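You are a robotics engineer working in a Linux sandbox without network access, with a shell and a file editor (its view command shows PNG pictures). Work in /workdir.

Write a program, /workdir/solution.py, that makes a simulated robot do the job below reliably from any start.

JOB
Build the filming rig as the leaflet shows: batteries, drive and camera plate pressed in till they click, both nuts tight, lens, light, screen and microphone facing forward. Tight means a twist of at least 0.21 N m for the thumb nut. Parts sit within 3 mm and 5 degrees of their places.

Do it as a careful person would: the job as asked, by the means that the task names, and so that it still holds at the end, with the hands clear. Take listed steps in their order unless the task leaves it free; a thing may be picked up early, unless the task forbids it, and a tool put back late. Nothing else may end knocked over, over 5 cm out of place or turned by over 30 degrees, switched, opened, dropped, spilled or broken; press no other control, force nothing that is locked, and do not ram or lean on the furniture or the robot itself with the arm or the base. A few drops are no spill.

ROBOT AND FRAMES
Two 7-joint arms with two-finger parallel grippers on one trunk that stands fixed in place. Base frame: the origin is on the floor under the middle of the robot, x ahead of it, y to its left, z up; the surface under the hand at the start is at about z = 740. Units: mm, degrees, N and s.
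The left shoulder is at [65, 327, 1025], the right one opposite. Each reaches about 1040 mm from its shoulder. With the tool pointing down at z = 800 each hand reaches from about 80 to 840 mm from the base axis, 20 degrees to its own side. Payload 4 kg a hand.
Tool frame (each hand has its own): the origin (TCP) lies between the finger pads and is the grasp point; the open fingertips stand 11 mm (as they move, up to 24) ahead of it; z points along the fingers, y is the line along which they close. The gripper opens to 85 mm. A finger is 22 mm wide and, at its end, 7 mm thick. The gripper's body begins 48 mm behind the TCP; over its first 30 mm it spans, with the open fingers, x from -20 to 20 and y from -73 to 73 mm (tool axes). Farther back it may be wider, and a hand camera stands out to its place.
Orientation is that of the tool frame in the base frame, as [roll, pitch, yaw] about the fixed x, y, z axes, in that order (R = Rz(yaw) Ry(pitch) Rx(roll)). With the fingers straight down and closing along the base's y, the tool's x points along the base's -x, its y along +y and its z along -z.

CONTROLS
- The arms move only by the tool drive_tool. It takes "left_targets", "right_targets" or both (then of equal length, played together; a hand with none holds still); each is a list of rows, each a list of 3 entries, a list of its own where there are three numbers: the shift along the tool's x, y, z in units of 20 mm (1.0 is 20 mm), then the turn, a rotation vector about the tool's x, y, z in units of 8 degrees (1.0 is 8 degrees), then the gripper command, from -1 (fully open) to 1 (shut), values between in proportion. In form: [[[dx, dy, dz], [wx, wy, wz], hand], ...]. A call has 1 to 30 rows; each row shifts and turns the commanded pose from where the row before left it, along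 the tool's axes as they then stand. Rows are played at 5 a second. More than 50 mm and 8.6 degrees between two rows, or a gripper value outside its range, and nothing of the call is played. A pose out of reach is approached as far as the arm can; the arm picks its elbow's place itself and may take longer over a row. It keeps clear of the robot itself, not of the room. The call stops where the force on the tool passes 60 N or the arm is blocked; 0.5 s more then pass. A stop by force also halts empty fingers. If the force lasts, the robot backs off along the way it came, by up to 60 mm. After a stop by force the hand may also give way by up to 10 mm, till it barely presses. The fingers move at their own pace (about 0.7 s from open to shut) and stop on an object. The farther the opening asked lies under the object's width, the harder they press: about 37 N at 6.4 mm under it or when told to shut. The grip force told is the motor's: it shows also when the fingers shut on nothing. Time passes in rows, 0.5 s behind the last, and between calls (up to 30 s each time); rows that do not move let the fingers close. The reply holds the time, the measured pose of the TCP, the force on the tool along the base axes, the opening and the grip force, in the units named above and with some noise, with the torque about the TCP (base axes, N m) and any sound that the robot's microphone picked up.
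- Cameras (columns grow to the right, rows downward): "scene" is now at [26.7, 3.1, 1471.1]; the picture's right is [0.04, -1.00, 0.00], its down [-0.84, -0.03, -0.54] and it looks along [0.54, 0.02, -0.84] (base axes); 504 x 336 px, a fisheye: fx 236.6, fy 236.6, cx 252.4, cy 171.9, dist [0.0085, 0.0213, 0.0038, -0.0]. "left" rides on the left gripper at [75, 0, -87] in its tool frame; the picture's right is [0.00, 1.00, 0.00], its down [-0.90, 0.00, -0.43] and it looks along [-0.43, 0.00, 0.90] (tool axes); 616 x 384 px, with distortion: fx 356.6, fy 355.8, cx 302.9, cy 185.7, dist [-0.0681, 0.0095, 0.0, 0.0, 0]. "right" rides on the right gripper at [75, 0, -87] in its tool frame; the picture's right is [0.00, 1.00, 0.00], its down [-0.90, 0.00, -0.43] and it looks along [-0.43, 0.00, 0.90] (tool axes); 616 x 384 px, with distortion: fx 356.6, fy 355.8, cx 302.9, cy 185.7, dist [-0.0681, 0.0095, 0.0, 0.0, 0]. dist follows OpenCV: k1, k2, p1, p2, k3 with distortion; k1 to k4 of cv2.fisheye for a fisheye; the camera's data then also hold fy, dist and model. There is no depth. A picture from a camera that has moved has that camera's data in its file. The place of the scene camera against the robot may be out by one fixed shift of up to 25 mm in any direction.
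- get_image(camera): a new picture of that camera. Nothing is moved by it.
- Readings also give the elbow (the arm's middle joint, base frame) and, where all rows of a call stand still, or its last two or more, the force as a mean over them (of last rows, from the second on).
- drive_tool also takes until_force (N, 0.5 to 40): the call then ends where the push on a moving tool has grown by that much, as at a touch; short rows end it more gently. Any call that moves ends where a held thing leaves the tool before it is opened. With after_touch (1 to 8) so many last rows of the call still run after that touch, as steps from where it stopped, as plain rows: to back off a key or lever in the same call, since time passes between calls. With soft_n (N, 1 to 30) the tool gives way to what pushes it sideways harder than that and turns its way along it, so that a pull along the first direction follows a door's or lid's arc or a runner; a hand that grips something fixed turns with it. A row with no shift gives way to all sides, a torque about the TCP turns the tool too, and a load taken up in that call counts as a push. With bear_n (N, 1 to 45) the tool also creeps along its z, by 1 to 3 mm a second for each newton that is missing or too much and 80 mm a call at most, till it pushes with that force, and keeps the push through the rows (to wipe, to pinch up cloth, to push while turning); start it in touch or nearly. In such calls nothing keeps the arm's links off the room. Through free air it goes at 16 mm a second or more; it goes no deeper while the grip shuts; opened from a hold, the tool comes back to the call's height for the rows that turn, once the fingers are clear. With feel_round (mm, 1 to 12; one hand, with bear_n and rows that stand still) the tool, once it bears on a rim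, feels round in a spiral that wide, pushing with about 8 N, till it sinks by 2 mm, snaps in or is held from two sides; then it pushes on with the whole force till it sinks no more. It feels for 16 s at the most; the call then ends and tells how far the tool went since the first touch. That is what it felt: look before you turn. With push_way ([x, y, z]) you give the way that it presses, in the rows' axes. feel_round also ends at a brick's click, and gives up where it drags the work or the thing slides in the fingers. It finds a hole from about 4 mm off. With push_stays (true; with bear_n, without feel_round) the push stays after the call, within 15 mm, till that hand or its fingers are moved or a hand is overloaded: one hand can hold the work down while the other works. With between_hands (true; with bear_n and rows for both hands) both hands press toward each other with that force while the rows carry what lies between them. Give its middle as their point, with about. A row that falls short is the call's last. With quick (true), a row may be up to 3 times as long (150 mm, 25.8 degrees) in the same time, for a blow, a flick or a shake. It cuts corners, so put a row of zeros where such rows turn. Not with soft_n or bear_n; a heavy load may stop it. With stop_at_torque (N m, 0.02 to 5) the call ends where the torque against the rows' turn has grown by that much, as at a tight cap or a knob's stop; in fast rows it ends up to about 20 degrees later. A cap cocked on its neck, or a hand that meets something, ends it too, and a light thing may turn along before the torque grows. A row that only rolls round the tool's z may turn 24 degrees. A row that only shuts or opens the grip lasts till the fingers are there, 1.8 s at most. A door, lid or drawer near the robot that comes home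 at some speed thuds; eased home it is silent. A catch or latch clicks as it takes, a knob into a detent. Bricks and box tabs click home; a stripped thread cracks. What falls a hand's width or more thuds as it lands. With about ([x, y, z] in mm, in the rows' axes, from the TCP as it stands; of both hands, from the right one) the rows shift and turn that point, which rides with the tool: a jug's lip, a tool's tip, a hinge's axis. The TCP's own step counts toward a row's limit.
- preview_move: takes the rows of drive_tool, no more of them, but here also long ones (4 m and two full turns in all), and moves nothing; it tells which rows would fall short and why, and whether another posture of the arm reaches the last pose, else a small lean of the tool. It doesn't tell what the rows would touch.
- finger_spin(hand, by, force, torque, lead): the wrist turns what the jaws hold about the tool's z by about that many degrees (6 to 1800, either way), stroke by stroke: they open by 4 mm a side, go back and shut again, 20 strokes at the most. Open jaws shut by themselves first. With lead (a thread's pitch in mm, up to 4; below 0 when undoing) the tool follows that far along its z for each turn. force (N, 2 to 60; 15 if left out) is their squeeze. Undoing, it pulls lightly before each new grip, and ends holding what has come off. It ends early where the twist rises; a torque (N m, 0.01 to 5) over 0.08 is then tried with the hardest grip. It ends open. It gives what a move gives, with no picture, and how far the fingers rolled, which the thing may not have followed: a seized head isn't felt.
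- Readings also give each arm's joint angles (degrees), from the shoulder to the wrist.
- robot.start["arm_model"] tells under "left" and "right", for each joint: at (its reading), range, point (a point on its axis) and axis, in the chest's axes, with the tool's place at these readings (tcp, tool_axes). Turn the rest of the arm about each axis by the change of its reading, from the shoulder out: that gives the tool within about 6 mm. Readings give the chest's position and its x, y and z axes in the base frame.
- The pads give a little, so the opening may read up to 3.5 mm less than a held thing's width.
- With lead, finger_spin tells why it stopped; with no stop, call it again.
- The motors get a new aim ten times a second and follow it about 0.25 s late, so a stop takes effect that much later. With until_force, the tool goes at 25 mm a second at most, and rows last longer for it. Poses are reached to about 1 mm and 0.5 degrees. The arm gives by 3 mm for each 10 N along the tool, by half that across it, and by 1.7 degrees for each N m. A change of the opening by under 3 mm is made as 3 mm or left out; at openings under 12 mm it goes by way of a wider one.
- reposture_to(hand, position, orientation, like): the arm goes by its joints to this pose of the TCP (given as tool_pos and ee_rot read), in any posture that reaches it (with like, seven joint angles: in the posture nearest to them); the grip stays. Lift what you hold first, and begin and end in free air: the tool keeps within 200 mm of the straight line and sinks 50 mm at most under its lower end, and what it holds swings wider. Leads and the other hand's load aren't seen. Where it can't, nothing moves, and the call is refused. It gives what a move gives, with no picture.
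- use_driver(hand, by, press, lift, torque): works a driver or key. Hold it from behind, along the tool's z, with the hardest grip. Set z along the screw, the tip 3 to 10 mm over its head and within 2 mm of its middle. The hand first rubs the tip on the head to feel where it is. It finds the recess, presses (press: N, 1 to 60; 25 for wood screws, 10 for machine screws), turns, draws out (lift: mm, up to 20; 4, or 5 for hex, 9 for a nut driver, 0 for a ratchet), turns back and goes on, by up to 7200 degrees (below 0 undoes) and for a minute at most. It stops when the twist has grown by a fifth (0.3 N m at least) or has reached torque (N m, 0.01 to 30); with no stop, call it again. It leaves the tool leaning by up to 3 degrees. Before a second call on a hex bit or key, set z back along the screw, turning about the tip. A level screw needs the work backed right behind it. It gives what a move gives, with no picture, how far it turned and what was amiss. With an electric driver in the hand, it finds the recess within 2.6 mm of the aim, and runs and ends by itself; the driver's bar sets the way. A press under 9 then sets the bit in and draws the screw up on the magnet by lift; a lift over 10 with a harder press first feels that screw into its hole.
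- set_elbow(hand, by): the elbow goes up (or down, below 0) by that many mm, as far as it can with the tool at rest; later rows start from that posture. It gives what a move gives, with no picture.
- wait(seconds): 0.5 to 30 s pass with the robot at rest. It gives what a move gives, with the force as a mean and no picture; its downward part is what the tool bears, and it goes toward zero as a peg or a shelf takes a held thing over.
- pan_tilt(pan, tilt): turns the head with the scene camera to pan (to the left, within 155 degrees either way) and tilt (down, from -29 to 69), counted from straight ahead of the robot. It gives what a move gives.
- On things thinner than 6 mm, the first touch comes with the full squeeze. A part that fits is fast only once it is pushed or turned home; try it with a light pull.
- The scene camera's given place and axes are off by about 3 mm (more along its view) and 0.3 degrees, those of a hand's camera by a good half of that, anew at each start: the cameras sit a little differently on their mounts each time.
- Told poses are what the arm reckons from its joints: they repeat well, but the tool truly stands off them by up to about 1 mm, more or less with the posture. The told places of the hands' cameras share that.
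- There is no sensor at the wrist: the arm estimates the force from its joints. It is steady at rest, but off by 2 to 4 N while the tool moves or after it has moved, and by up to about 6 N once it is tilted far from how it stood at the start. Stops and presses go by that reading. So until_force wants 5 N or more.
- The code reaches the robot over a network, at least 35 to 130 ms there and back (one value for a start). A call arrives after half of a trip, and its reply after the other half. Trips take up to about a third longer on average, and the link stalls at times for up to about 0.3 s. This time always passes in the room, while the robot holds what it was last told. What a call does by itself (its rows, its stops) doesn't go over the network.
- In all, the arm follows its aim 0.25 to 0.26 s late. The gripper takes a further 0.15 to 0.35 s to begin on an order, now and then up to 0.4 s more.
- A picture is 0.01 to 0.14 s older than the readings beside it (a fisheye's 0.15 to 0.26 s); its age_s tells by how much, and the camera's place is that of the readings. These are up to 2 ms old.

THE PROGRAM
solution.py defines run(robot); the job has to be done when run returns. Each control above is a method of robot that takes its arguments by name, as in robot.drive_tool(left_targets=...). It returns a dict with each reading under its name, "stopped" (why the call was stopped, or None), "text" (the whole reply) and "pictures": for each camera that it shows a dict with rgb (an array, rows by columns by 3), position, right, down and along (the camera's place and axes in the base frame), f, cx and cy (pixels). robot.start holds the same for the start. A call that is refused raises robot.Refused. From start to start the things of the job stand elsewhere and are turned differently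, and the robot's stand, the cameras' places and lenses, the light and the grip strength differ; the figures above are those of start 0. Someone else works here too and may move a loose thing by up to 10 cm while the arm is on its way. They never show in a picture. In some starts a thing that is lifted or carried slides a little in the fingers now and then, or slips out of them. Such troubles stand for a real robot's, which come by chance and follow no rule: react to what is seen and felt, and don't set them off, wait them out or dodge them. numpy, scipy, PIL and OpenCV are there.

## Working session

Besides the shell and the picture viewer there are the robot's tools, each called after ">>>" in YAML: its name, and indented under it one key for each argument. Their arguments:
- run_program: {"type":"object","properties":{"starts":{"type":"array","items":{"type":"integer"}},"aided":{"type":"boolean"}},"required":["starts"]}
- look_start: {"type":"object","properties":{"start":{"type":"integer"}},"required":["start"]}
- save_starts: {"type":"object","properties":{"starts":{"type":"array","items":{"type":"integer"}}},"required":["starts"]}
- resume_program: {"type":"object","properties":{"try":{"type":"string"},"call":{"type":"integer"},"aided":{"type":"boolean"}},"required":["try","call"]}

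Start 0 reads:
clock: 0.0
left_tool_pos: [423.7, 340.6, 1086.5]
left_ee_rot: [180.0, 0.0, -179.9]
left_contact_force: [0.0, 0.0, 0.0]
left_torque: [0.0, 0.0, 0.0]
left_grip_width: 85.1
left_grip_force: 0.0
left_joint angles: [122.3, -45.3, 69.7, 92.8, 43.1, 102.2, 131.2]
left_elbow: [225.0, 574.0, 1324.9]
right_tool_pos: [376.3, -10.3, 1013.2]
right_ee_rot: [-180.0, 0.0, 180.0]
right_contact_force: [0.0, 0.0, 0.0]
right_torque: [0.0, 0.0, 0.0]
right_grip_width: 85.1
right_grip_force: 0.0
right_joint angles: [43.7, 21.0, -2.0, 86.7, 0.7, 72.3, 134.2]
right_elbow: [172.0, -230.1, 1418.2]
chest position: [-0.1, -0.0, 1024.7]
chest axes: [[1.0, 0.0004, 0.0], [-0.0004, 1.0, 0.0], [0.0, 0.0, 1.0]]
head pan, tilt: [2.1, 57.6]
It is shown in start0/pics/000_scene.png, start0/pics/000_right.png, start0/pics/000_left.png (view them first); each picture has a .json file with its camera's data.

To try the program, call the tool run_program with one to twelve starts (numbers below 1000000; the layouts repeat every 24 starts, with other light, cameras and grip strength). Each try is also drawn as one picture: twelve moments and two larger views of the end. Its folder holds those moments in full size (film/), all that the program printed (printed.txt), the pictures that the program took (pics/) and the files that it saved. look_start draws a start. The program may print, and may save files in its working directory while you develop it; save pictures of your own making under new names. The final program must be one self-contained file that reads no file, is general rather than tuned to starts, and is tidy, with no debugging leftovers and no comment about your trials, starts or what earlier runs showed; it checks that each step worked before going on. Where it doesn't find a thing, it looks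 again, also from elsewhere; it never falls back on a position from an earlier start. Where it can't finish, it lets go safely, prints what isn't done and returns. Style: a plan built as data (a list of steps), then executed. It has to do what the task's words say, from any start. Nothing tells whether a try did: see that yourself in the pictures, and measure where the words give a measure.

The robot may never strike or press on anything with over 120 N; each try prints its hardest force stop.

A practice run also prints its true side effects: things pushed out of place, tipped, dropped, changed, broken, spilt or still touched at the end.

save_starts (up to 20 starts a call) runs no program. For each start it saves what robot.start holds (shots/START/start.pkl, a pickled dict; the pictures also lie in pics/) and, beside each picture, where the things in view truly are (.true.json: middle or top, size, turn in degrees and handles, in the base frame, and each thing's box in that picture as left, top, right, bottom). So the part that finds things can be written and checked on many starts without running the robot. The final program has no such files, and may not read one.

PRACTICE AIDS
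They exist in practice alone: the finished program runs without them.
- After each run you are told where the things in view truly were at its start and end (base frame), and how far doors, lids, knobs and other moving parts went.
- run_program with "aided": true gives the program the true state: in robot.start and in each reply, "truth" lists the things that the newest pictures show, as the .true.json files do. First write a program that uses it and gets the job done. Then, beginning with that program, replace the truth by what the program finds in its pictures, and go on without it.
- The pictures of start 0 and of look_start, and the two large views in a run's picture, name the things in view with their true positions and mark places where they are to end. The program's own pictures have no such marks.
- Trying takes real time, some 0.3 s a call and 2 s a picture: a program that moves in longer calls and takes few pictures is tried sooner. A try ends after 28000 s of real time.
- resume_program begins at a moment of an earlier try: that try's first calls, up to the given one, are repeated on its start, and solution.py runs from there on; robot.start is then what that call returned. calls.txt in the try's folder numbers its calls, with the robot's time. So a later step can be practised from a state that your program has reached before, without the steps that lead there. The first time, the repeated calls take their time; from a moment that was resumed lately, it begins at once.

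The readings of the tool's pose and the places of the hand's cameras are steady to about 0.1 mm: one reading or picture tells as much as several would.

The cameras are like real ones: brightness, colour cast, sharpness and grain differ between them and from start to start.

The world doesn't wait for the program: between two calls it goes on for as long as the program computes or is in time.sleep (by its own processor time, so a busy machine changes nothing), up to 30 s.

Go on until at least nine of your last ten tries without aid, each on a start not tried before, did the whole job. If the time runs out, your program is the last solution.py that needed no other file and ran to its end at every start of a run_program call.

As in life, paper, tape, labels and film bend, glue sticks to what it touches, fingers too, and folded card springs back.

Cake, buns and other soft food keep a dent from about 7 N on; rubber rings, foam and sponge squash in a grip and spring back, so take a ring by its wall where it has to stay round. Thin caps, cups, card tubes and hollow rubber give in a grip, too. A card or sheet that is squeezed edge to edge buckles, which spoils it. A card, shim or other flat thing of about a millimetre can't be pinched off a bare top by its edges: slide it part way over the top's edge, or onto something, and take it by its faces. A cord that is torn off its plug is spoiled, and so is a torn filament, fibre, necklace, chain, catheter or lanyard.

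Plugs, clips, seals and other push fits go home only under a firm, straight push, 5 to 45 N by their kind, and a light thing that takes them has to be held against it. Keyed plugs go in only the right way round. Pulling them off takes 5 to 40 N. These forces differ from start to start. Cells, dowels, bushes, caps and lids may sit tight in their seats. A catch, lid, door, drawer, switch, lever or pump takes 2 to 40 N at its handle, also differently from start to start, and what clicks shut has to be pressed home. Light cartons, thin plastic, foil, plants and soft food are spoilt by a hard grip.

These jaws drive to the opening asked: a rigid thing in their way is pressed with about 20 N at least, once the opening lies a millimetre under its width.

```bash
cd /workdir; ls -laR . | head -50; cat start0/pics/*.json; nproc; free -g; python3 -c "import cv2, numpy, scipy; print(cv2.__version__, numpy.__version__, scipy.__version__)"
```

```text
.:
total 16
drwxr-xr-x  4 agent agent 4096 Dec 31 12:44 .
drwxr-xr-x 22 root  root  4096 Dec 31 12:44 ..
drwxr-xr-x  2 agent agent 4096 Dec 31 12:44 pics
drwxr-xr-x  3 agent agent 4096 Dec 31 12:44 start0

./pics:
total 8
drwxr-xr-x 2 agent agent 4096 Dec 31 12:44 .
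drwxr-xr-x 4 agent agent 4096 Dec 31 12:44 ..

./start0:
total 12
drwxr-xr-x 3 agent agent 4096 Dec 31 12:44 .
drwxr-xr-x 4 agent agent 4096 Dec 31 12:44 ..
drwxr-xr-x 2 agent agent 4096 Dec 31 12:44 pics

./start0/pics:
total 888
drwxr-xr-x 2 agent agent   4096 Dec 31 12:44 .
drwxr-xr-x 3 agent agent   4096 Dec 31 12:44 ..
-rw-r--r-- 1 agent agent    262 Jan  1  1970 000_left.json
-rw-r--r-- 1 agent agent 300708 Jan  1  1970 000_left.png
-rw-r--r-- 1 agent agent    263 Jan  1  1970 000_right.json
-rw-r--r-- 1 agent agent 311992 Jan  1  1970 000_right.png
-rw-r--r-- 1 agent agent    264 Jan  1  1970 000_scene.json
-rw-r--r-- 1 agent agent 267953 Jan  1  1970 000_scene.png
{"position": [348.5, 340.0, 1173.6], "right": [-0.0036, 1.0, 0.0], "down": [0.9025, 0.0032, 0.4306], "along": [0.4306, 0.0015, -0.9025], "f": 356.6, "cx": 302.9, "cy": 185.7, "fy": 355.8, "dist": [-0.0681, 0.0095, 0.0, 0.0, 0], "model": "radial", "age_s": 0.038}{"position": [301.1, -11.0, 1101.0], "right": [-0.0013, 1.0, 0.0009], "down": [0.903, 0.0009, 0.4296], "along": [0.4296, 0.0014, -0.903], "f": 356.6, "cx": 302.9, "cy": 185.7, "fy": 355.8, "dist": [-0.0681, 0.0095, 0.0, 0.0, 0], "model": "radial", "age_s": 0.044}{"position": [26.7, 3.1, 1471.1], "right": [0.0372, -0.9993, 0.0], "down": [-0.8434, -0.0314, -0.5364], "along": [0.536, 0.0199, -0.844], "f": 236.6, "cx": 252.4, "cy": 171.9, "fy": 236.6, "dist": [0.0085, 0.0213, 0.0038, -0.0], "model": "fisheye", "age_s": 0.191}2
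               total        used        free      shared  buff/cache   available
Mem:               3           0           3           0           0           3
Swap:              0           0           0
4.12.0 2.3.5 1.16.1
```

View /workdir/start0/pics/000_scene.png

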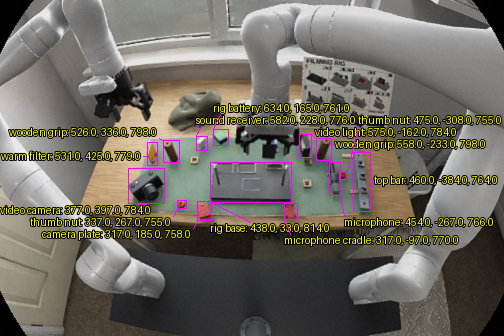

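View /workdir/start0/pics/000_right.png

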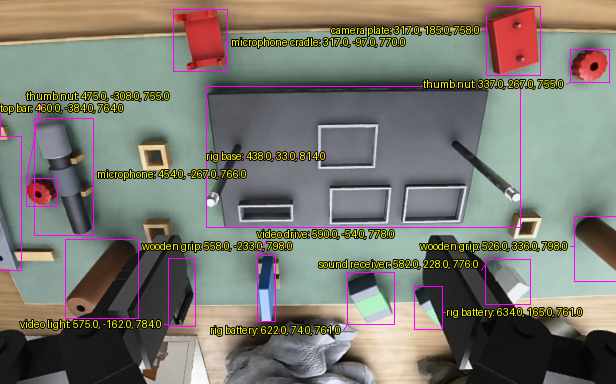

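View /workdir/start0/pics/000_left.png

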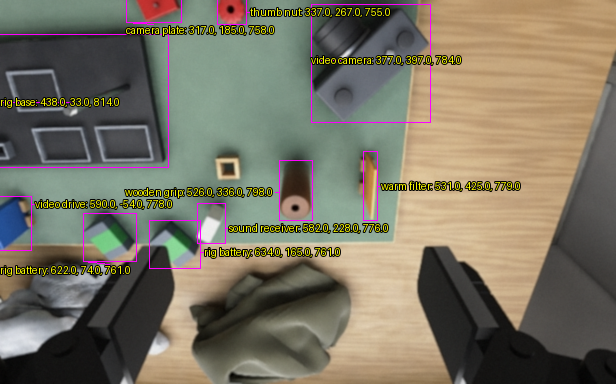

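>>> save_starts:
  starts: [0,1,2,3,4,5,6,7,8,9,10,11]

```text
shots/0: start.pkl, pics/000_scene.true.json, pics/000_right.true.json, pics/000_left.true.json
shots/1: start.pkl, pics/000_scene.true.json, pics/000_right.true.json, pics/000_left.true.json
shots/2: start.pkl, pics/000_scene.true.json, pics/000_right.true.json, pics/000_left.true.json
shots/3: start.pkl, pics/000_scene.true.json, pics/000_right.true.json, pics/000_left.true.json
shots/4: start.pkl, pics/000_scene.true.json, pics/000_right.true.json, pics/000_left.true.json
shots/5: start.pkl, pics/000_scene.true.json, pics/000_right.true.json, pics/000_left.true.json
shots/6: start.pkl, pics/000_scene.true.json, pics/000_right.true.json, pics/000_left.true.json
shots/7: start.pkl, pics/000_scene.true.json, pics/000_right.true.json, pics/000_left.true.json
shots/8: start.pkl, pics/000_scene.true.json, pics/000_right.true.json, pics/000_left.true.json
shots/9: start.pkl, pics/000_scene.true.json, pics/000_right.true.json, pics/000_left.true.json
shots/10: start.pkl, pics/000_scene.true.json, pics/000_right.true.json, pics/000_left.true.json
shots/11: start.pkl, pics/000_scene.true.json, pics/000_right.true.json, pics/000_left.true.json
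```

>>> look_start:
  start: 1

```text
clock: 0.0
left_tool_pos: [508.6, 190.4, 1047.9]
left_ee_rot: [-180.0, 0.0, -180.0]
left_contact_force: [0.0, 0.0, 0.0]
left_torque: [0.0, 0.0, 0.0]
left_grip_width: 85.3
left_grip_force: 0.0
left_joint angles: [-6.2, 27.0, -38.0, 76.8, 16.4, 81.7, 148.9]
left_elbow: [246.0, 357.0, 1401.0]
right_tool_pos: [505.7, -198.8, 1051.8]
right_ee_rot: [-180.0, 0.0, -180.0]
right_contact_force: [0.0, 0.0, 0.0]
right_torque: [0.0, 0.0, 0.0]
right_grip_width: 85.3
right_grip_force: 0.1
right_joint angles: [-11.3, 27.9, -45.4, 77.3, 19.7, 82.7, 146.8]
right_elbow: [247.9, -375.3, 1399.1]
chest position: [-0.0, -0.1, 1024.6]
chest axes: [[1.0, 0.0, 0.0], [0.0, 1.0, 0.0], [0.0, 0.0, 1.0]]
head pan, tilt: [-9.1, 51.4]
pictures: runs/002_start1/pics/000_scene.png, runs/002_start1/pics/000_right.png, runs/002_start1/pics/000_left.png
```

```bash
cd /workdir; ls shots/0 shots/0/pics runs runs/*; cat shots/0/pics/000_scene.true.json; echo; cat shots/0/pics/000_right.true.json; python3 -c "
import pickle
d=pickle.load(open('shots/0/start.pkl','rb'))
for k,v in d.items():
    if k!='pictures': print(k, v)
print({k:{a:(b if a!='rgb' else b.shape) for a,b in v.items()} for k,v in d['pictures'].items()})
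"
```

```text
runs:
002_start1

runs/002_start1:
pics

shots/0:
pics
start.pkl

shots/0/pics:
000_left.json
000_left.png
000_left.true.json
000_right.json
000_right.png
000_right.true.json
000_scene.json
000_scene.png
000_scene.true.json
{"time_s": 0.0, "things": [{"name": "rig base", "centre": [438.0, 33.0, 814.0], "size": [270.0, 150.0, 133.0], "yaw": -89.0, "tilt": 0, "foot_top_z": [748.0, 881.0], "box": [210, 162, 291, 202]}, {"name": "wooden grip", "centre": [526.0, 336.0, 798.0], "size": [33.0, 33.0, 100.0], "yaw": -68.0, "tilt": 0, "foot_top_z": [748.0, 848.0], "box": [163, 140, 179, 162]}, {"name": "wooden grip", "centre": [558.0, -233.0, 798.0], "size": [33.0, 33.0, 100.0], "yaw": 106.0, "tilt": 0, "foot_top_z": [748.0, 848.0], "box": [316, 138, 331, 160]}, {"name": "video camera", "centre": [377.0, 397.0, 784.0], "size": [112.0, 81.0, 72.0], "yaw": -45.0, "tilt": 0, "foot_top_z": [748.0, 820.0], "box": [128, 168, 164, 203]}, {"name": "top bar", "centre": [460.0, -384.0, 764.0], "size": [256.0, 36.0, 21.0], "yaw": 173.0, "tilt": 3, "foot_top_z": [748.0, 781.0], "box": [353, 152, 370, 211]}, {"name": "video light", "centre": [575.0, -162.0, 784.0], "size": [72.0, 26.0, 72.0], "yaw": -173.0, "tilt": 0, "foot_top_z": [748.0, 820.0], "box": [299, 134, 311, 157]}, {"name": "warm filter", "centre": [531.0, 425.0, 779.0], "size": [64.0, 3.0, 62.0], "yaw": 1.0, "tilt": 0, "foot_top_z": [748.0, 810.0], "box": [147, 142, 157, 165]}, {"name": "sound receiver", "centre": [582.0, 228.0, 776.0], "size": [36.0, 18.0, 56.0], "yaw": 151.0, "tilt": 0, "foot_top_z": [748.0, 804.0], "box": [196, 136, 207, 150]}, {"name": "microphone cradle", "centre": [317.0, -97.0, 770.0], "size": [30.0, 45.0, 45.0], "yaw": -83.0, "tilt": 0, "foot_top_z": [748.0, 793.0], "box": [284, 203, 297, 219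]}, {"name": "microphone", "centre": [454.0, -267.0, 766.0], "size": [26.0, 129.0, 26.0], "yaw": -89.0, "tilt": 0, "foot_top_z": [753.0, 779.0], "box": [329, 162, 340, 195]}, {"name": "rig battery", "centre": [634.0, 165.0, 761.0], "size": [56.0, 36.0, 26.0], "yaw": 39.0, "tilt": 0, "foot_top_z": [748.0, 774.0], "box": [213, 129, 228, 145]}, {"name": "thumb nut", "centre": [337.0, 267.0, 755.0], "size": [29.0, 29.0, 14.0], "yaw": -31.0, "tilt": 0, "foot_top_z": [748.0, 762.0], "box": [177, 200, 186, 208]}, {"name": "rig battery", "centre": [622.0, 74.0, 761.0], "size": [56.0, 36.0, 26.0], "yaw": -152.0, "tilt": 0, "foot_top_z": [748.0, 774.0]}, {"name": "thumb nut", "centre": [475.0, -308.0, 755.0], "size": [29.0, 29.0, 14.0], "yaw": -86.0, "tilt": 0, "foot_top_z": [748.0, 762.0], "box": [339, 171, 347, 179]}, {"name": "video drive", "centre": [590.0, -54.0, 778.0], "size": [50.0, 12.0, 60.0], "yaw": 1.0, "tilt": 0, "foot_top_z": [748.0, 808.0]}, {"name": "camera plate", "centre": [317.0, 185.0, 758.0], "size": [50.0, 38.0, 21.0], "yaw": -161.0, "tilt": 0, "foot_top_z": [748.0, 769.0], "box": [197, 201, 211, 220]}]}
{"time_s": 0.0, "things": [{"name": "rig base", "centre": [438.0, 33.0, 814.0], "size": [270.0, 150.0, 133.0], "yaw": -89.0, "tilt": 0, "foot_top_z": [748.0, 881.0], "box": [206, 86, 520, 227]}, {"name": "wooden grip", "centre": [526.0, 336.0, 798.0], "size": [33.0, 33.0, 100.0], "yaw": -68.0, "tilt": 0, "foot_top_z": [748.0, 848.0], "box": [574, 216, 628, 281]}, {"name": "wooden grip", "centre": [558.0, -233.0, 798.0], "size": [33.0, 33.0, 100.0], "yaw": 106.0, "tilt": 0, "foot_top_z": [748.0, 848.0], "box": [65, 239, 138, 318]}, {"name": "video camera", "centre": [377.0, 397.0, 784.0], "size": [112.0, 81.0, 72.0], "yaw": -45.0, "tilt": 0, "foot_top_z": [748.0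, 820.0]}, {"name": "top bar", "centre": [460.0, -384.0, 764.0], "size": [256.0, 36.0, 21.0], "yaw": 173.0, "tilt": 3, "foot_top_z": [748.0, 781.0], "box": [-22, 136, 21, 270]}, {"name": "video light", "centre": [575.0, -162.0, 784.0], "size": [72.0, 26.0, 72.0], "yaw": -173.0, "tilt": 0, "foot_top_z": [748.0, 820.0], "box": [168, 258, 195, 326]}, {"name": "warm filter", "centre": [531.0, 425.0, 779.0], "size": [64.0, 3.0, 62.0], "yaw": 1.0, "tilt": 0, "foot_top_z": [748.0, 810.0]}, {"name": "sound receiver", "centre": [582.0, 228.0, 776.0], "size": [36.0, 18.0, 56.0], "yaw": 151.0, "tilt": 0, "foot_top_z": [748.0, 804.0], "box": [485, 259, 530, 304]}, {"name": "microphone cradle", "centre": [317.0, -97.0, 770.0], "size": [30.0, 45.0, 45.0], "yaw": -83.0, "tilt": 0, "foot_top_z": [748.0, 793.0], "box": [173, 9, 227, 71]}, {"name": "microphone", "centre": [454.0, -267.0, 766.0], "size": [26.0, 129.0, 26.0], "yaw": -89.0, "tilt": 0, "foot_top_z": [753.0, 779.0], "box": [34, 118, 93, 235]}, {"name": "rig battery", "centre": [634.0, 165.0, 761.0], "size": [56.0, 36.0, 26.0], "yaw": 39.0, "tilt": 0, "foot_top_z": [748.0, 774.0], "box": [414, 286, 442, 329]}, {"name": "thumb nut", "centre": [337.0, 267.0, 755.0], "size": [29.0, 29.0, 14.0], "yaw": -31.0, "tilt": 0, "foot_top_z": [748.0, 762.0], "box": [570, 49, 609, 82]}, {"name": "rig battery", "centre": [622.0, 74.0, 761.0], "size": [56.0, 36.0, 26.0], "yaw": -152.0, "tilt": 0, "foot_top_z": [748.0, 774.0], "box": [347, 272, 394, 324]}, {"name": "thumb nut", "centre": [475.0, -308.0, 755.0], "size": [29.0, 29.0, 14.0], "yaw": -86.0, "tilt": 0, "foot_top_z": [748.0, 762.0], "box": [26, 178, 57, 206]}, {"name": "video drive", "centre": [590.0, -54.0, 778.0], "size": [50.0, 12.0, 60.0], "yaw": 1.0, "tilt": 0, "foot_top_z": [748.0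, 808.0], "box": [257, 255, 275, 321]}, {"name": "camera plate", "centre": [317.0, 185.0, 758.0], "size": [50.0, 38.0, 21.0], "yaw": -161.0, "tilt": 0, "foot_top_z": [748.0, 769.0], "box": [486, 6, 540, 75]}]}stopped None
text clock: 0.0
left_tool_pos: [423.7, 340.6, 1086.5]
left_ee_rot: [180.0, 0.0, -179.9]
left_contact_force: [0.0, 0.0, 0.0]
left_torque: [0.0, 0.0, 0.0]
left_grip_width: 85.1
left_grip_force: 0.0
left_joint angles: [122.3, -45.3, 69.7, 92.8, 43.1, 102.2, 131.2]
left_elbow: [225.0, 574.0, 1324.9]
right_tool_pos: [376.3, -10.3, 1013.2]
right_ee_rot: [-180.0, 0.0, 180.0]
right_contact_force: [0.0, 0.0, 0.0]
right_torque: [0.0, 0.0, 0.0]
right_grip_width: 85.1
right_grip_force: 0.0
right_joint angles: [43.7, 21.0, -2.0, 86.7, 0.7, 72.3, 134.2]
right_elbow: [172.0, -230.1, 1418.2]
chest position: [-0.1, -0.0, 1024.7]
chest axes: [[1.0, 0.0004, 0.0], [-0.0004, 1.0, 0.0], [0.0, 0.0, 1.0]]
head pan, tilt: [2.1, 57.6]
clock 0.0
left_tool_pos [423.7, 340.6, 1086.5]
left_ee_rot [180.0, 0.0, -179.9]
left_contact_force [0.0, 0.0, 0.0]
left_torque [0.0, 0.0, 0.0]
left_grip_width 85.1
left_grip_force 0.0
left_joint angles [122.3, -45.3, 69.7, 92.8, 43.1, 102.2, 131.2]
left_elbow [225.0, 574.0, 1324.9]
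right_tool_pos [376.3, -10.3, 1013.2]
right_ee_rot [-180.0, 0.0, 180.0]
right_contact_force [0.0, 0.0, 0.0]
right_torque [0.0, 0.0, 0.0]
right_grip_width 85.1
right_grip_force 0.0
right_joint angles [43.7, 21.0, -2.0, 86.7, 0.7, 72.3, 134.2]
right_elbow [172.0, -230.1, 1418.2]
chest position [-0.1, -0.0, 1024.7]
chest axes [[1.0, 0.0004, 0.0], [-0.0004, 1.0, 0.0], [0.0, 0.0, 1.0]]
head pan, tilt [2.1, 57.6]
arm_model {'left': {'at': [122.26, -45.31, 69.71, 92.76, 43.06, 102.22, 131.16], 'range': [[-175.0, 175.0], [-126.0, 126.0], [-175.0, 175.0], [2.0, 145.0], [-175.0, 175.0], [-117.0, 117.0], [-175.0, 175.0]], 'point': [[60.0, 330.0, -128.4], [64.5, 327.1, 0.0], [149.8, 450.2, 147.9], [225.5, 574.3, 300.1], [355.6, 418.7, 348.7], [423.7, 340.8, 371.2], [423.7, 340.6, 203.7]], 'axis': [[0.0, 0.0, -1.0], [0.8456, -0.5338, 0.0], [0.3795, 0.6012, 0.7032], [0.6453, 0.3727, -0.6668], [0.644, -0.735, 0.2124], [0.7521, 0.6591, 0.0005], [0.0009, -0.0002, -1.0]], 'slides': [False, False, False, False, False, False, False], 'tcp': [423.8, 340.6, 61.7], 'tool_axes': [[-1.0, -0.0013, -0.0009], [-0.0013, 1.0, -0.0002], [0.0009, -0.0002, -1.0]]}, 'right': {'at': [43.72, 20.96, -1.97, 86.7, 0.69, 72.34, 134.17], 'range': [[-175.0, 175.0], [-126.0, 126.0], [-175.0, 175.0], [2.0, 145.0], [-175.0, 175.0], [-117.0, 117.0], [-175.0, 175.0]], 'point': [[60.0, -330.0, -128.4], [63.7, -333.9, 0.0], [122.5, -286.5, 196.5], [172.4, -230.0, 393.0], [306.3, -83.2, 329.9], [376.6, -10.7, 297.8], [376.4, -10.5, 130.3]], 'axis': [[0.0, 0.0, 1.0], [-0.6911, 0.7228, 0.0], [-0.2586, -0.2472, -0.9338], [-0.7139, 0.7001, 0.0123], [-0.6645, -0.683, 0.3032], [-0.7165, 0.6975, 0.0008], [0.0005, -0.0007, 1.0]], 'slides': [False, False, False, False, False, False, False], 'tcp': [376.3, -10.4, -11.7], 'tool_axes':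 [[-1.0, 0.0011, 0.0005], [0.0011, 1.0, 0.0007], [-0.0005, 0.0007, -1.0]]}}
{'scene': {'position': array([  26.7,    3.1, 1471.1]), 'right': array([ 0.0372, -0.9993,  0.    ]), 'down': array([-0.8434, -0.0314, -0.5364]), 'along': array([ 0.536 ,  0.0199, -0.844 ]), 'f': 236.6, 'cx': 252.4, 'cy': 171.9, 'fy': 236.6, 'dist': array([ 0.0085,  0.0213,  0.0038, -0.    ]), 'model': 'fisheye', 'age_s': 0.191, 'rgb': (336, 504, 3)}, 'right': {'position': array([ 301.1,  -11. , 1101. ]), 'right': array([-1.3e-03,  1.0e+00,  9.0e-04]), 'down': array([9.030e-01, 9.000e-04, 4.296e-01]), 'along': array([ 0.4296,  0.0014, -0.903 ]), 'f': 356.6, 'cx': 302.9, 'cy': 185.7, 'fy': 355.8, 'dist': array([-0.0681,  0.0095,  0.    ,  0.    ,  0.    ]), 'model': 'radial', 'age_s': 0.044, 'rgb': (384, 616, 3)}, 'left': {'position': array([ 348.5,  340. , 1173.6]), 'right': array([-0.0036,  1.    ,  0.    ]), 'down': array([0.9025, 0.0032, 0.4306]), 'along': array([ 0.4306,  0.0015, -0.9025]), 'f': 356.6, 'cx': 302.9, 'cy': 185.7, 'fy': 355.8, 'dist': array([-0.0681,  0.0095,  0.    ,  0.    ,  0.    ]), 'model': 'radial', 'age_s': 0.038, 'rgb': (384, 616, 3)}}
```

View /workdir/runs/002_start1/pics/000_scene.png

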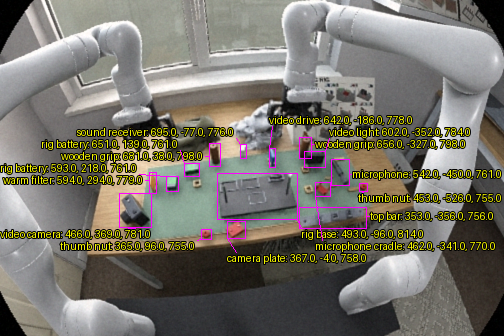

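>>> save_starts:
  starts: [12,13,14,15,16,17,18,19,20,21,22,23]

```text
shots/12: start.pkl, pics/000_scene.true.json, pics/000_right.true.json, pics/000_left.true.json
shots/13: start.pkl, pics/000_scene.true.json, pics/000_right.true.json, pics/000_left.true.json
shots/14: start.pkl, pics/000_scene.true.json, pics/000_right.true.json, pics/000_left.true.json
shots/15: start.pkl, pics/000_scene.true.json, pics/000_right.true.json, pics/000_left.true.json
shots/16: start.pkl, pics/000_scene.true.json, pics/000_right.true.json, pics/000_left.true.json
shots/17: start.pkl, pics/000_scene.true.json, pics/000_right.true.json, pics/000_left.true.json
shots/18: start.pkl, pics/000_scene.true.json, pics/000_right.true.json, pics/000_left.true.json
shots/19: start.pkl, pics/000_scene.true.json, pics/000_right.true.json, pics/000_left.true.json
shots/20: start.pkl, pics/000_scene.true.json, pics/000_right.true.json, pics/000_left.true.json
shots/21: start.pkl, pics/000_scene.true.json, pics/000_right.true.json, pics/000_left.true.json
shots/22: start.pkl, pics/000_scene.true.json, pics/000_right.true.json, pics/000_left.true.json
shots/23: start.pkl, pics/000_scene.true.json, pics/000_right.true.json, pics/000_left.true.json
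```

```bash
cd /workdir; mkdir -p dev; cat > dev/tab.py <<'E'
import json,glob,numpy as np,pickle
from collections import defaultdict
def things(s):
    T={}
    for c in ('scene','left','right'):
        for t in json.load(open(f'/workdir/shots/{s}/pics/000_{c}.true.json'))['things']:
            T[(t['name'],tuple(t['centre']))]=t
    return list(T.values())
if __name__=='__main__':
    by=defaultdict(list)
    for s in range(24):
        T=things(s)
        b=[t for t in T if t['name']=='rig base'][0]
        a=np.radians(b['yaw']+90);R=np.array([[np.cos(a),np.sin(a)],[-np.sin(a),np.cos(a)]])
        d=pickle.load(open(f'shots/{s}/start.pkl','rb'))
        print(s,len(T),b['centre'],b['yaw'],b['size'],b['foot_top_z'],d['left_tool_pos'],d['right_tool_pos'])
        for t in T:
            p=R@(np.array(t['centre'][:2])-b['centre'][:2])
            by[t['name']].append((s,int(p[0]),int(p[1]),int(t['yaw']),tuple(int(v) for v in t['size']),t['tilt'],t['foot_top_z'][0]-b['foot_top_z'][0]))
    for n,v in by.items():
        print(n,set(x[4:] for x in v))
        print('   ',' '.join(f'({x[1]},{x[2]},{x[3]})' for x in v))
E
python3 dev/tab.py
python3 -c "
from PIL import Image
ims=[Image.open(f'shots/{s}/pics/000_scene.png') for s in range(12)]
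W=Image.new('RGB',(504*4,336*3))
for i,m in enumerate(ims): W.paste(m,(504*(i%4),336*(i//4)))
W.save('dev/m.png')"
```

```text
0 16 [438.0, 33.0, 814.0] -89.0 [270.0, 150.0, 133.0] [748.0, 881.0] [423.7, 340.6, 1086.5] [376.3, -10.3, 1013.2]
1 16 [493.0, -96.0, 814.0] -90.0 [270.0, 150.0, 133.0] [748.0, 881.0] [508.6, 190.4, 1047.9] [505.7, -198.8, 1051.8]
2 16 [585.0, -140.0, 814.0] -90.0 [270.0, 150.0, 133.0] [748.0, 881.0] [516.9, 167.9, 999.6] [483.1, -248.3, 1026.4]
3 16 [585.0, -140.0, 814.0] -90.0 [270.0, 150.0, 133.0] [748.0, 881.0] [510.2, 186.4, 1026.1] [483.8, -315.2, 1004.0]
4 16 [535.0, -90.0, 814.0] -90.0 [270.0, 150.0, 133.0] [748.0, 881.0] [478.0, 257.7, 1084.9] [496.8, -220.7, 1013.1]
5 16 [522.0, -39.0, 814.0] -97.0 [270.0, 150.0, 133.0] [748.0, 881.0] [428.5, 167.0, 1096.5] [499.4, -215.6, 1018.8]
6 16 [435.0, -40.0, 814.0] -90.0 [270.0, 150.0, 133.0] [748.0, 881.0] [476.0, 262.8, 1071.4] [445.9, -113.6, 1038.2]
7 16 [435.0, 10.0, 814.0] -90.0 [270.0, 150.0, 133.0] [748.0, 881.0] [439.0, 379.6, 1050.7] [537.8, -77.0, 1000.0]
8 16 [535.0, -37.0, 814.0] -91.0 [270.0, 150.0, 133.0] [748.0, 881.0] [487.2, 240.5, 1065.4] [431.7, -158.2, 1090.3]
9 16 [541.0, -98.0, 814.0] 78.0 [270.0, 150.0, 133.0] [748.0, 881.0] [477.4, 260.8, 1049.3] [532.4, -109.3, 1018.7]
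10 16 [384.0, -52.0, 814.0] -89.0 [270.0, 150.0, 133.0] [748.0, 881.0] [488.8, 238.9, 993.7] [514.4, -176.0, 990.2]
11 16 [502.0, -158.0, 814.0] 87.0 [270.0, 150.0, 133.0] [748.0, 881.0] [498.9, 214.8, 1025.8] [465.5, -279.6, 1077.7]
12 16 [551.0, -64.0, 814.0] -92.0 [270.0, 150.0, 133.0] [748.0, 881.0] [402.1, 223.7, 1091.9] [531.6, -111.4, 992.8]
13 16 [487.0, 18.0, 814.0] -90.0 [270.0, 150.0, 133.0] [748.0, 881.0] [487.4, 395.0, 993.5] [448.6, -99.0, 1062.4]
14 16 [585.0, -90.0, 814.0] -90.0 [270.0, 150.0, 133.0] [748.0, 881.0] [501.0, 210.0, 1031.2] [502.7, -204.8, 1023.7]
15 16 [554.0, -73.0, 814.0] 91.0 [270.0, 150.0, 133.0] [748.0, 881.0] [482.8, 249.3, 1031.3] [513.1, -179.2, 997.3]
16 16 [535.0, -90.0, 814.0] -90.0 [270.0, 150.0, 133.0] [748.0, 881.0] [487.2, 240.9, 1025.2] [422.0, -182.6, 1068.7]
17 16 [435.0, -40.0, 814.0] -90.0 [270.0, 150.0, 133.0] [748.0, 881.0] [515.0, 357.8, 1034.4] [524.5, -141.7, 1032.7]
18 16 [481.0, 67.0, 814.0] -89.0 [270.0, 150.0, 133.0] [748.0, 881.0] [523.4, 434.9, 989.3] [376.0, -8.6, 1041.4]
19 16 [586.0, -80.0, 814.0] -90.0 [270.0, 150.0, 133.0] [748.0, 881.0] [429.9, 163.4, 1082.5] [410.6, -205.8, 1092.7]
20 16 [380.0, -28.0, 814.0] -91.0 [270.0, 150.0, 133.0] [748.0, 881.0] [450.4, 374.1, 1069.3] [536.9, -82.2, 991.8]
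21 16 [413.0, -124.0, 814.0] 59.0 [270.0, 150.0, 133.0] [748.0, 881.0] [427.2, 169.8, 1077.7] [510.5, -187.2, 992.1]
22 16 [485.0, 10.0, 814.0] -90.0 [270.0, 150.0, 133.0] [748.0, 881.0] [529.3, 375.6, 1039.6] [451.3, -85.5, 1088.4]
23 16 [591.0, 43.0, 814.0] -91.0 [270.0, 150.0, 133.0] [748.0, 881.0] [538.4, 525.7, 1023.5] [453.0, -79.1, 1044.8]
rig base {((270, 150, 133), 0, 0.0)}
    (0,0,-89) (0,0,-90) (0,0,-90) (0,0,-90) (0,0,-90) (0,0,-97) (0,0,-90) (0,0,-90) (0,0,-91) (0,0,78) (0,0,-89) (0,0,87) (0,0,-92) (0,0,-90) (0,0,-90) (0,0,91) (0,0,-90) (0,0,-90) (0,0,-89) (0,0,-90) (0,0,-91) (0,0,59) (0,0,-90) (0,0,-91)
wooden grip {((33, 33, 100), 0, 0.0), ((33, 33, 100), 90, -15.0), ((33, 33, 100), 0, -8.0)}
    (93,301,-68) (115,-268,106) (188,134,-113) (163,-231,31) (46,320,155) (109,-327,-77) (114,316,-144) (151,-264,-147) (200,300,-94) (183,-229,85) (221,202,-103) (287,-190,100) (195,289,-45) (138,-195,-160) (118,306,140) (148,-173,-120) (104,331,-55) (93,-366,179) (-191,-261,-72) (-287,151,16) (188,82,-155) (275,-193,87) (-72,-307,71) (-193,344,-26) (157,312,-36) (135,-326,85) (134,193,143) (7,-518,-149) (171,244,-24) (159,-173,-33) (-202,-228,95) (-233,248,-164) (114,270,140) (149,343,-35) (119,-295,62) (199,316,-98) (116,-284,2) (187,305,84) (143,-255,-44) (204,32,-139) (177,-341,96) (-119,-200,-43) (-292,48,-61) (181,345,127) (94,-300,-20) (204,55,98) (173,-192,133)
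video camera {((112, 81, 72), 0, 0.0), ((112, 81, 72), 8, -12.0)}
    (-54,365,-45) (-27,465,-146) (-77,410,-8) (-10,314,171) (-37,340,6) (16,322,84) (-81,413,162) (-37,423,-33) (-47,435,-163) (100,-422,53) (-80,407,136) (70,-382,-94) (-103,410,-143) (-95,321,-9) (-27,389,92) (20,-289,10) (-50,349,36) (-5,389,79) (-64,391,91) (-12,353,-111) (-28,350,-97) (284,-315,-107) (-61,424,138) (-92,379,46)
top bar {((256, 36, 21), 8, -8.0), ((256, 36, 21), 4, -8.0), ((256, 36, 21), 19, 0.0), ((256, 36, 21), 6, -8.0), ((256, 36, 21), 22, 0.0), ((256, 36, 21), 11, -8.0), ((256, 36, 21), 16, -8.0), ((256, 36, 21), 15, 0.0), ((256, 36, 21), 3, 0.0), ((256, 36, 21), 16, 0.0), ((256, 36, 21), 15, -8.0), ((256, 36, 21), 0, 8.0), ((256, 36, 21), 17, -8.0), ((256, 36, 21), 12, -8.0), ((256, 36, 21), 5, -8.0)}
    (14,-417,173) (-140,-260,-91) (-22,-446,-16) (40,-385,0) (-27,-428,-167) (199,-480,6) (43,-419,0) (19,-437,13) (80,-413,-176) (-103,342,10) (19,-426,-31) (32,402,-139) (22,-472,-179) (38,-386,0) (40,-385,0) (-73,411,0) (67,-445,-57) (40,-385,0) (-22,-424,2) (43,-432,-139) (75,-445,-12) (-206,332,-167) (40,-385,0) (49,-431,150)
video light {((72, 26, 72), 90, -8.0), ((72, 26, 72), 0, 0.0)}
    (133,-197,-173) (109,-256,82) (174,-218,-159) (205,-280,-86) (171,-295,-43) (258,-342,23) (166,-247,-178) (249,-318,-109) (132,-217,117) (-191,165,-114) (106,-198,-113) (-156,216,-138) (173,-234,-124) (145,-226,28) (194,-325,28) (-156,288,-64) (100,-190,75) (182,-244,-88) (142,-181,90) (139,-172,133) (197,-232,-120) (-282,127,-87) (182,-250,173) (186,-285,107)
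warm filter {((64, 3, 62), 0, 0.0)}
    (99,390,1) (101,390,0) (100,390,0) (100,390,0) (100,390,0) (120,356,0) (100,390,0) (100,390,0) (97,390,-1) (-58,-419,0) (101,390,1) (-64,-406,-1) (71,372,1) (102,389,0) (100,390,0) (-140,-362,0) (100,390,0) (100,390,0) (96,391,1) (98,391,0) (97,390,-1) (104,-402,1) (100,390,0) (97,390,-1)
sound receiver {((36, 18, 56), 0, 0.0)}
    (147,192,151) (202,19,160) (93,186,8) (137,139,45) (191,163,84) (157,180,120) (56,305,-5) (30,293,-59) (173,-43,-54) (-178,-77,-19) (99,23,-78) (-20,-358,15) (29,217,-66) (196,158,105) (48,198,-25) (-239,-175,23) (60,247,-179) (156,90,-130) (119,296,-96) (101,256,178) (152,256,-113) (44,-274,-44) (103,280,-179) (142,350,-31)
microphone cradle {((30, 45, 45), 0, 0.0), ((30, 45, 45), 61, -19.0)}
    (-123,-127,-83) (-31,-245,-54) (-55,-177,-18) (-104,-309,142) (139,-156,136) (96,-411,163) (33,-184,30) (-55,-205,93) (43,-242,-58) (-72,236,93) (-32,-249,102) (137,129,-151) (-133,-146,-20) (-129,43,-131) (-113,-143,156) (88,335,45) (-87,-375,120) (-122,-19,76) (-82,-229,3) (-124,-150,176) (12,-181,-81) (-147,155,-40) (65,-462,174) (45,-174,-99)
microphone {((26, 129, 26), 0, 5.0), ((26, 129, 26), 1, -2.0)}
    (10,-300,-89) (49,-354,-84) (-71,-294,-52) (10,-300,-90) (-77,-242,145) (-16,-234,43) (10,-300,-90) (-24,-255,-93) (12,-299,-91) (-113,274,-90) (8,-299,-89) (1,252,106) (-26,-320,-171) (-122,-246,22) (-13,-253,-89) (-45,326,-90) (11,-300,-90) (-54,-299,-125) (11,-299,-89) (11,-300,-90) (-86,-313,-78) (-184,231,-89) (-2,-236,138) (13,-299,-91)
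rig battery {((56, 36, 26), 0, 0.0)}
    (198,128,39) (184,37,-152) (100,314,175) (158,235,94) (125,128,-7) (175,-22,21) (196,-8,-151) (193,-136,-161) (136,157,-108) (195,-42,163) (254,34,34) (249,-48,78) (156,180,67) (164,-3,75) (120,148,-172) (162,-44,172) (39,214,-57) (117,-146,173) (-136,-264,95) (-27,-355,-64) (191,205,13) (174,-39,-161) (-162,-205,-105) (-144,-127,-50) (164,98,-38) (168,184,27) (163,290,77) (113,7,-96) (112,325,-96) (185,13,46) (-218,-319,47) (-119,-68,60) (188,-40,-20) (173,151,62) (158,195,-27) (164,-10,-145) (197,232,-112) (201,-141,-93) (125,51,14) (120,-17,162) (75,301,53) (149,106,165) (-54,-288,-25) (-141,-109,74) (150,157,-27) (120,38,44) (181,-2,-179) (54,336,-81)
thumb nut {((29, 29, 14), 21, -9.0), ((29, 29, 14), 0, 0.0), ((29, 29, 14), 24, -9.0), ((29, 29, 14), 21, -10.0), ((29, 29, 14), 23, -10.0), ((29, 29, 14), 20, -8.0), ((29, 29, 14), 24, -10.0), ((29, 29, 14), 26, -8.0), ((29, 29, 14), 33, -11.0), ((29, 29, 14), 21, -8.0), ((29, 29, 14), 31, -11.0)}
    (-96,235,-31) (31,-341,-86) (-128,192,-16) (-40,-430,6) (-137,285,-87) (-109,-126,168) (-67,419,-150) (-119,-219,41) (-138,43,-39) (-113,-118,52) (-66,334,140) (152,-263,165) (-135,205,60) (-137,-191,-180) (-107,170,87) (-28,-330,-170) (-130,294,-117) (-137,-150,-12) (148,-236,-56) (25,244,-108) (-8,304,90) (16,-196,-19) (145,-180,-127) (145,-16,89) (-125,-64,10) (-91,-308,92) (10,297,25) (127,-159,172) (-57,205,38) (-140,-261,179) (60,-379,121) (93,264,59) (-129,62,-104) (-137,-286,30) (-129,195,-114) (-105,-99,73) (-59,171,27) (-134,131,63) (-102,246,-59) (-141,98,-163) (-118,301,-140) (-122,9,48) (172,-179,104) (-78,266,38) (-140,-31,5) (-96,-177,30) (-141,253,111) (-117,90,95)
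video drive {((50, 12, 60), 0, 0.0)}
    (150,-89,1) (149,-90,0) (150,-90,0) (150,-90,0) (150,-90,0) (228,-113,0) (150,-90,0) (150,-90,0) (150,-88,-1) (-206,39,0) (149,-90,1) (-132,70,-1) (142,-104,1) (150,-91,0) (150,-90,0) (-186,117,0) (150,-90,0) (150,-90,0) (150,-88,1) (150,-89,0) (150,-89,-1) (-191,-20,1) (150,-90,0) (150,-88,-1)
camera plate {((50, 38, 21), 0, 0.0)}
    (-118,154,-161) (-126,92,116) (23,243,-19) (-112,203,98) (5,235,-131) (-70,197,-19) (21,182,65) (-128,107,164) (-31,182,-2) (-19,-229,-84) (-93,262,-4) (26,-260,137) (-143,197,113) (-120,220,-118) (-125,296,37) (89,-187,112) (-5,191,-179) (26,263,146) (-19,252,-112) (-18,190,118) (0,249,33) (95,-208,9) (-25,297,58) (-126,152,10)
green work board {((880, 340, 24), 0, -8.0)}
    (40,0,-90)
```

View /workdir/dev/m.png

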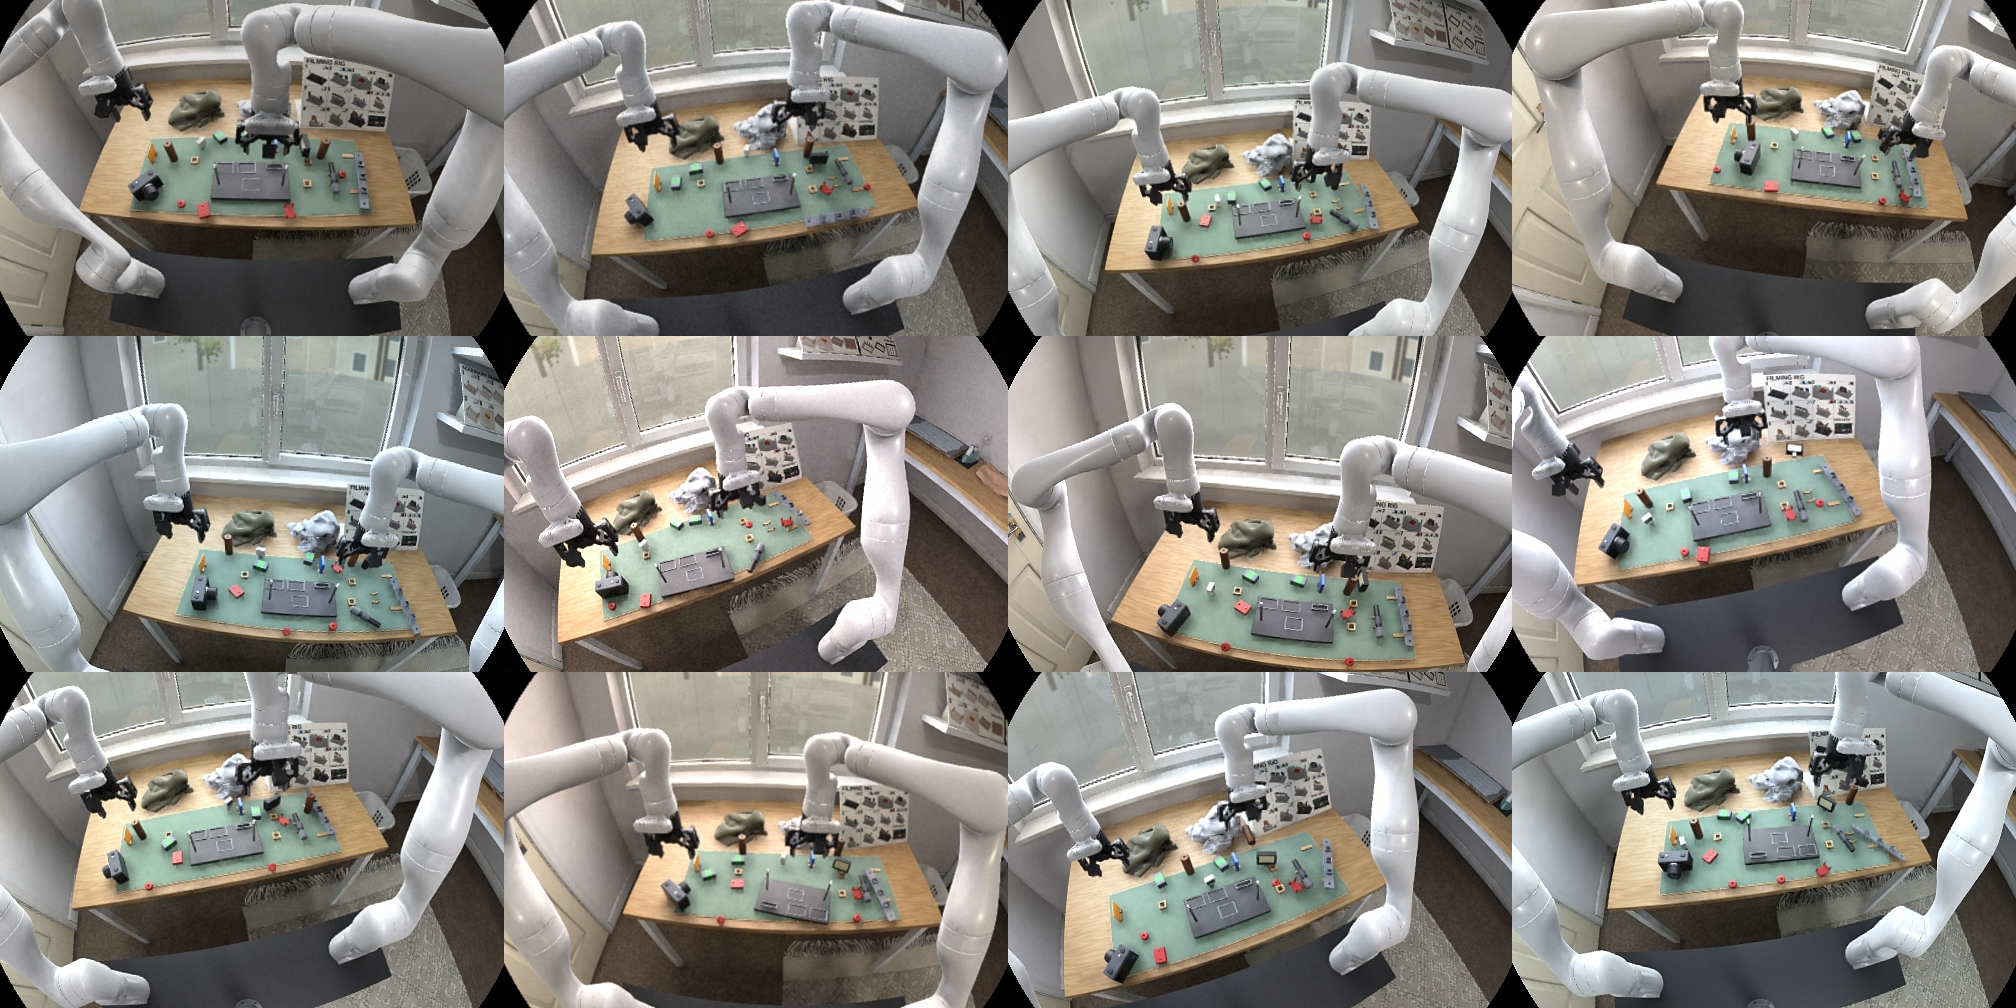

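```bash
cd /workdir; cat > dev/lib0.py <<'E'
import numpy as np, cv2, pickle, time, os
from scipy.spatial.transform import Rotation as Rot

def rpy(a): return Rot.from_euler('xyz', a, degrees=True).as_matrix()
def Rz(a): return Rot.from_euler('z', a, degrees=True).as_matrix()
def Ry(a): return Rot.from_euler('y', a, degrees=True).as_matrix()
def Rx(a): return Rot.from_euler('x', a, degrees=True).as_matrix()
DOWN = np.diag([-1., 1., -1.])
CAMP = np.array([75., 0, -87.])
CAMR = np.array([[0, 1, 0], [-0.9026, 0, -0.4305], [-0.4305, 0, 0.9026]]).T

class Bot:
    def __init__(s, robot):
        s.r = robot; s.last = robot.start; s.g = {h: 1 - 2*min(85, robot.start[h+'_grip_width'])/85 for h in ('left', 'right')}
        s.shots = []
    def pose(s, h): return np.array(s.last[h+'_tool_pos'], float), rpy(s.last[h+'_ee_rot'])
    def rows(s, h, p, R, step=45., ang=8.):
        p0, R0 = s.pose(h)
        rv = Rot.from_matrix(R0.T @ R).as_rotvec()
        n = int(max(1, np.ceil(np.linalg.norm(p-p0)/step), np.ceil(np.degrees(np.linalg.norm(rv))/ang)))
        out = []
        for i in range(n):
            Ri = R0 @ Rot.from_rotvec(rv*i/n).as_matrix()
            out.append([(Ri.T @ (p-p0)/n/20).tolist(), (np.degrees(rv)/n/8).tolist(), s.g[h]])
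        return out
    def move(s, h, p, R=None, step=45., ang=8., **k):
        if R is None: R = s.pose(h)[1]
        rows = s.rows(h, np.array(p, float), R, step, ang)
        for i in range(0, len(rows), 30):
            s.last = s.r.drive_tool(**{h+'_targets': rows[i:i+30]}, **k)
            if s.last['stopped']: break
        return s.last
    def grip(s, h, w):
        s.g[h] = float(np.clip(1-2*w/85, -1, 1))
        s.last = s.r.drive_tool(**{h+'_targets': [[[0,0,0],[0,0,0],s.g[h]]]*2})
        return s.last
    def shot(s, h, tag=''):
        d = s.r.get_image(camera=h)
        p = dict(d['pictures'][h]); p['truth'] = d.get('truth'); p['cam'] = h; p['tag'] = tag
        p['read'] = {k: v for k, v in s.last.items() if k not in ('pictures', 'text', 'truth', 'arm_model')}
        s.shots.append(p); return p
    def look(s, h, cam, at, up):
        cam = np.array(cam, float); z = np.array(at, float)-cam; z /= np.linalg.norm(z)
        x = np.cross(z, up); x /= np.linalg.norm(x); y = np.cross(z, x)
        R = np.c_[x, y, z] @ CAMR.T
        return s.move(h, cam - R@CAMP, R)
    def save(s): pickle.dump(s.shots, open('shots.pkl', 'wb'))
E
cat > /tmp/a.py <<'E'
import pickle,numpy as np,cv2
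d=pickle.load(open('shots/0/start.pkl','rb'))['pictures']['scene']
K=np.array([[d['f'],0,d['cx']],[0,d['fy'],d['cy']],[0,0,1]])
for px in [(302,125),(390,132),(303,57),(395,68)]:
    u=cv2.fisheye.undistortPoints(np.array([[px]],float),K,d['dist'])[0,0]
    r=u[0]*d['right']+u[1]*d['down']+d['along']
    print(d['position']+r*(740-d['position'][2])/r[2], d['position']+r*(800-d['position'][0])/r[0])
E
python3 /tmp/a.py
```

```text
[ 739.01487198 -184.97971865  740.        ] [ 800.         -201.0822404   677.40657559]
[ 738.57191958 -621.47520075  740.        ] [ 800.         -675.37036729  676.91271089]
[1332.33659163 -257.22158578  740.        ] [ 800.         -151.08278223 1038.08545857]
[1357.56805359 -911.02861893  740.        ] [ 800.         -528.05382784 1046.29482982]
```

```bash
cd /workdir; cat dev/lib0.py > solution.py; cat >> solution.py <<'E'
def run(robot):
    b=Bot(robot)
    print(os.getcwd(), os.listdir('.'))
    b.move('right',[400,-350,1100])
    for cam,at in [([480,-360,1080],[770,-360,930]),([600,-280,1060],[780,-280,990]),([600,-440,1060],[780,-440,990]),([600,-440,990],[770,-440,870]),([600,-280,990],[770,-280,870])]:
        r=b.look('right',cam,at,[0,0,-1]); print(r['text'])
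        b.shot('right')
    print({k:v for k,v in r.items() if k!='pictures'}, list(r.get('pictures',{})))
    d=robot.get_image(camera='right'); print({k:v for k,v in d.items() if k!='pictures'})
    b.save()
E
```

```text
(no output)
```

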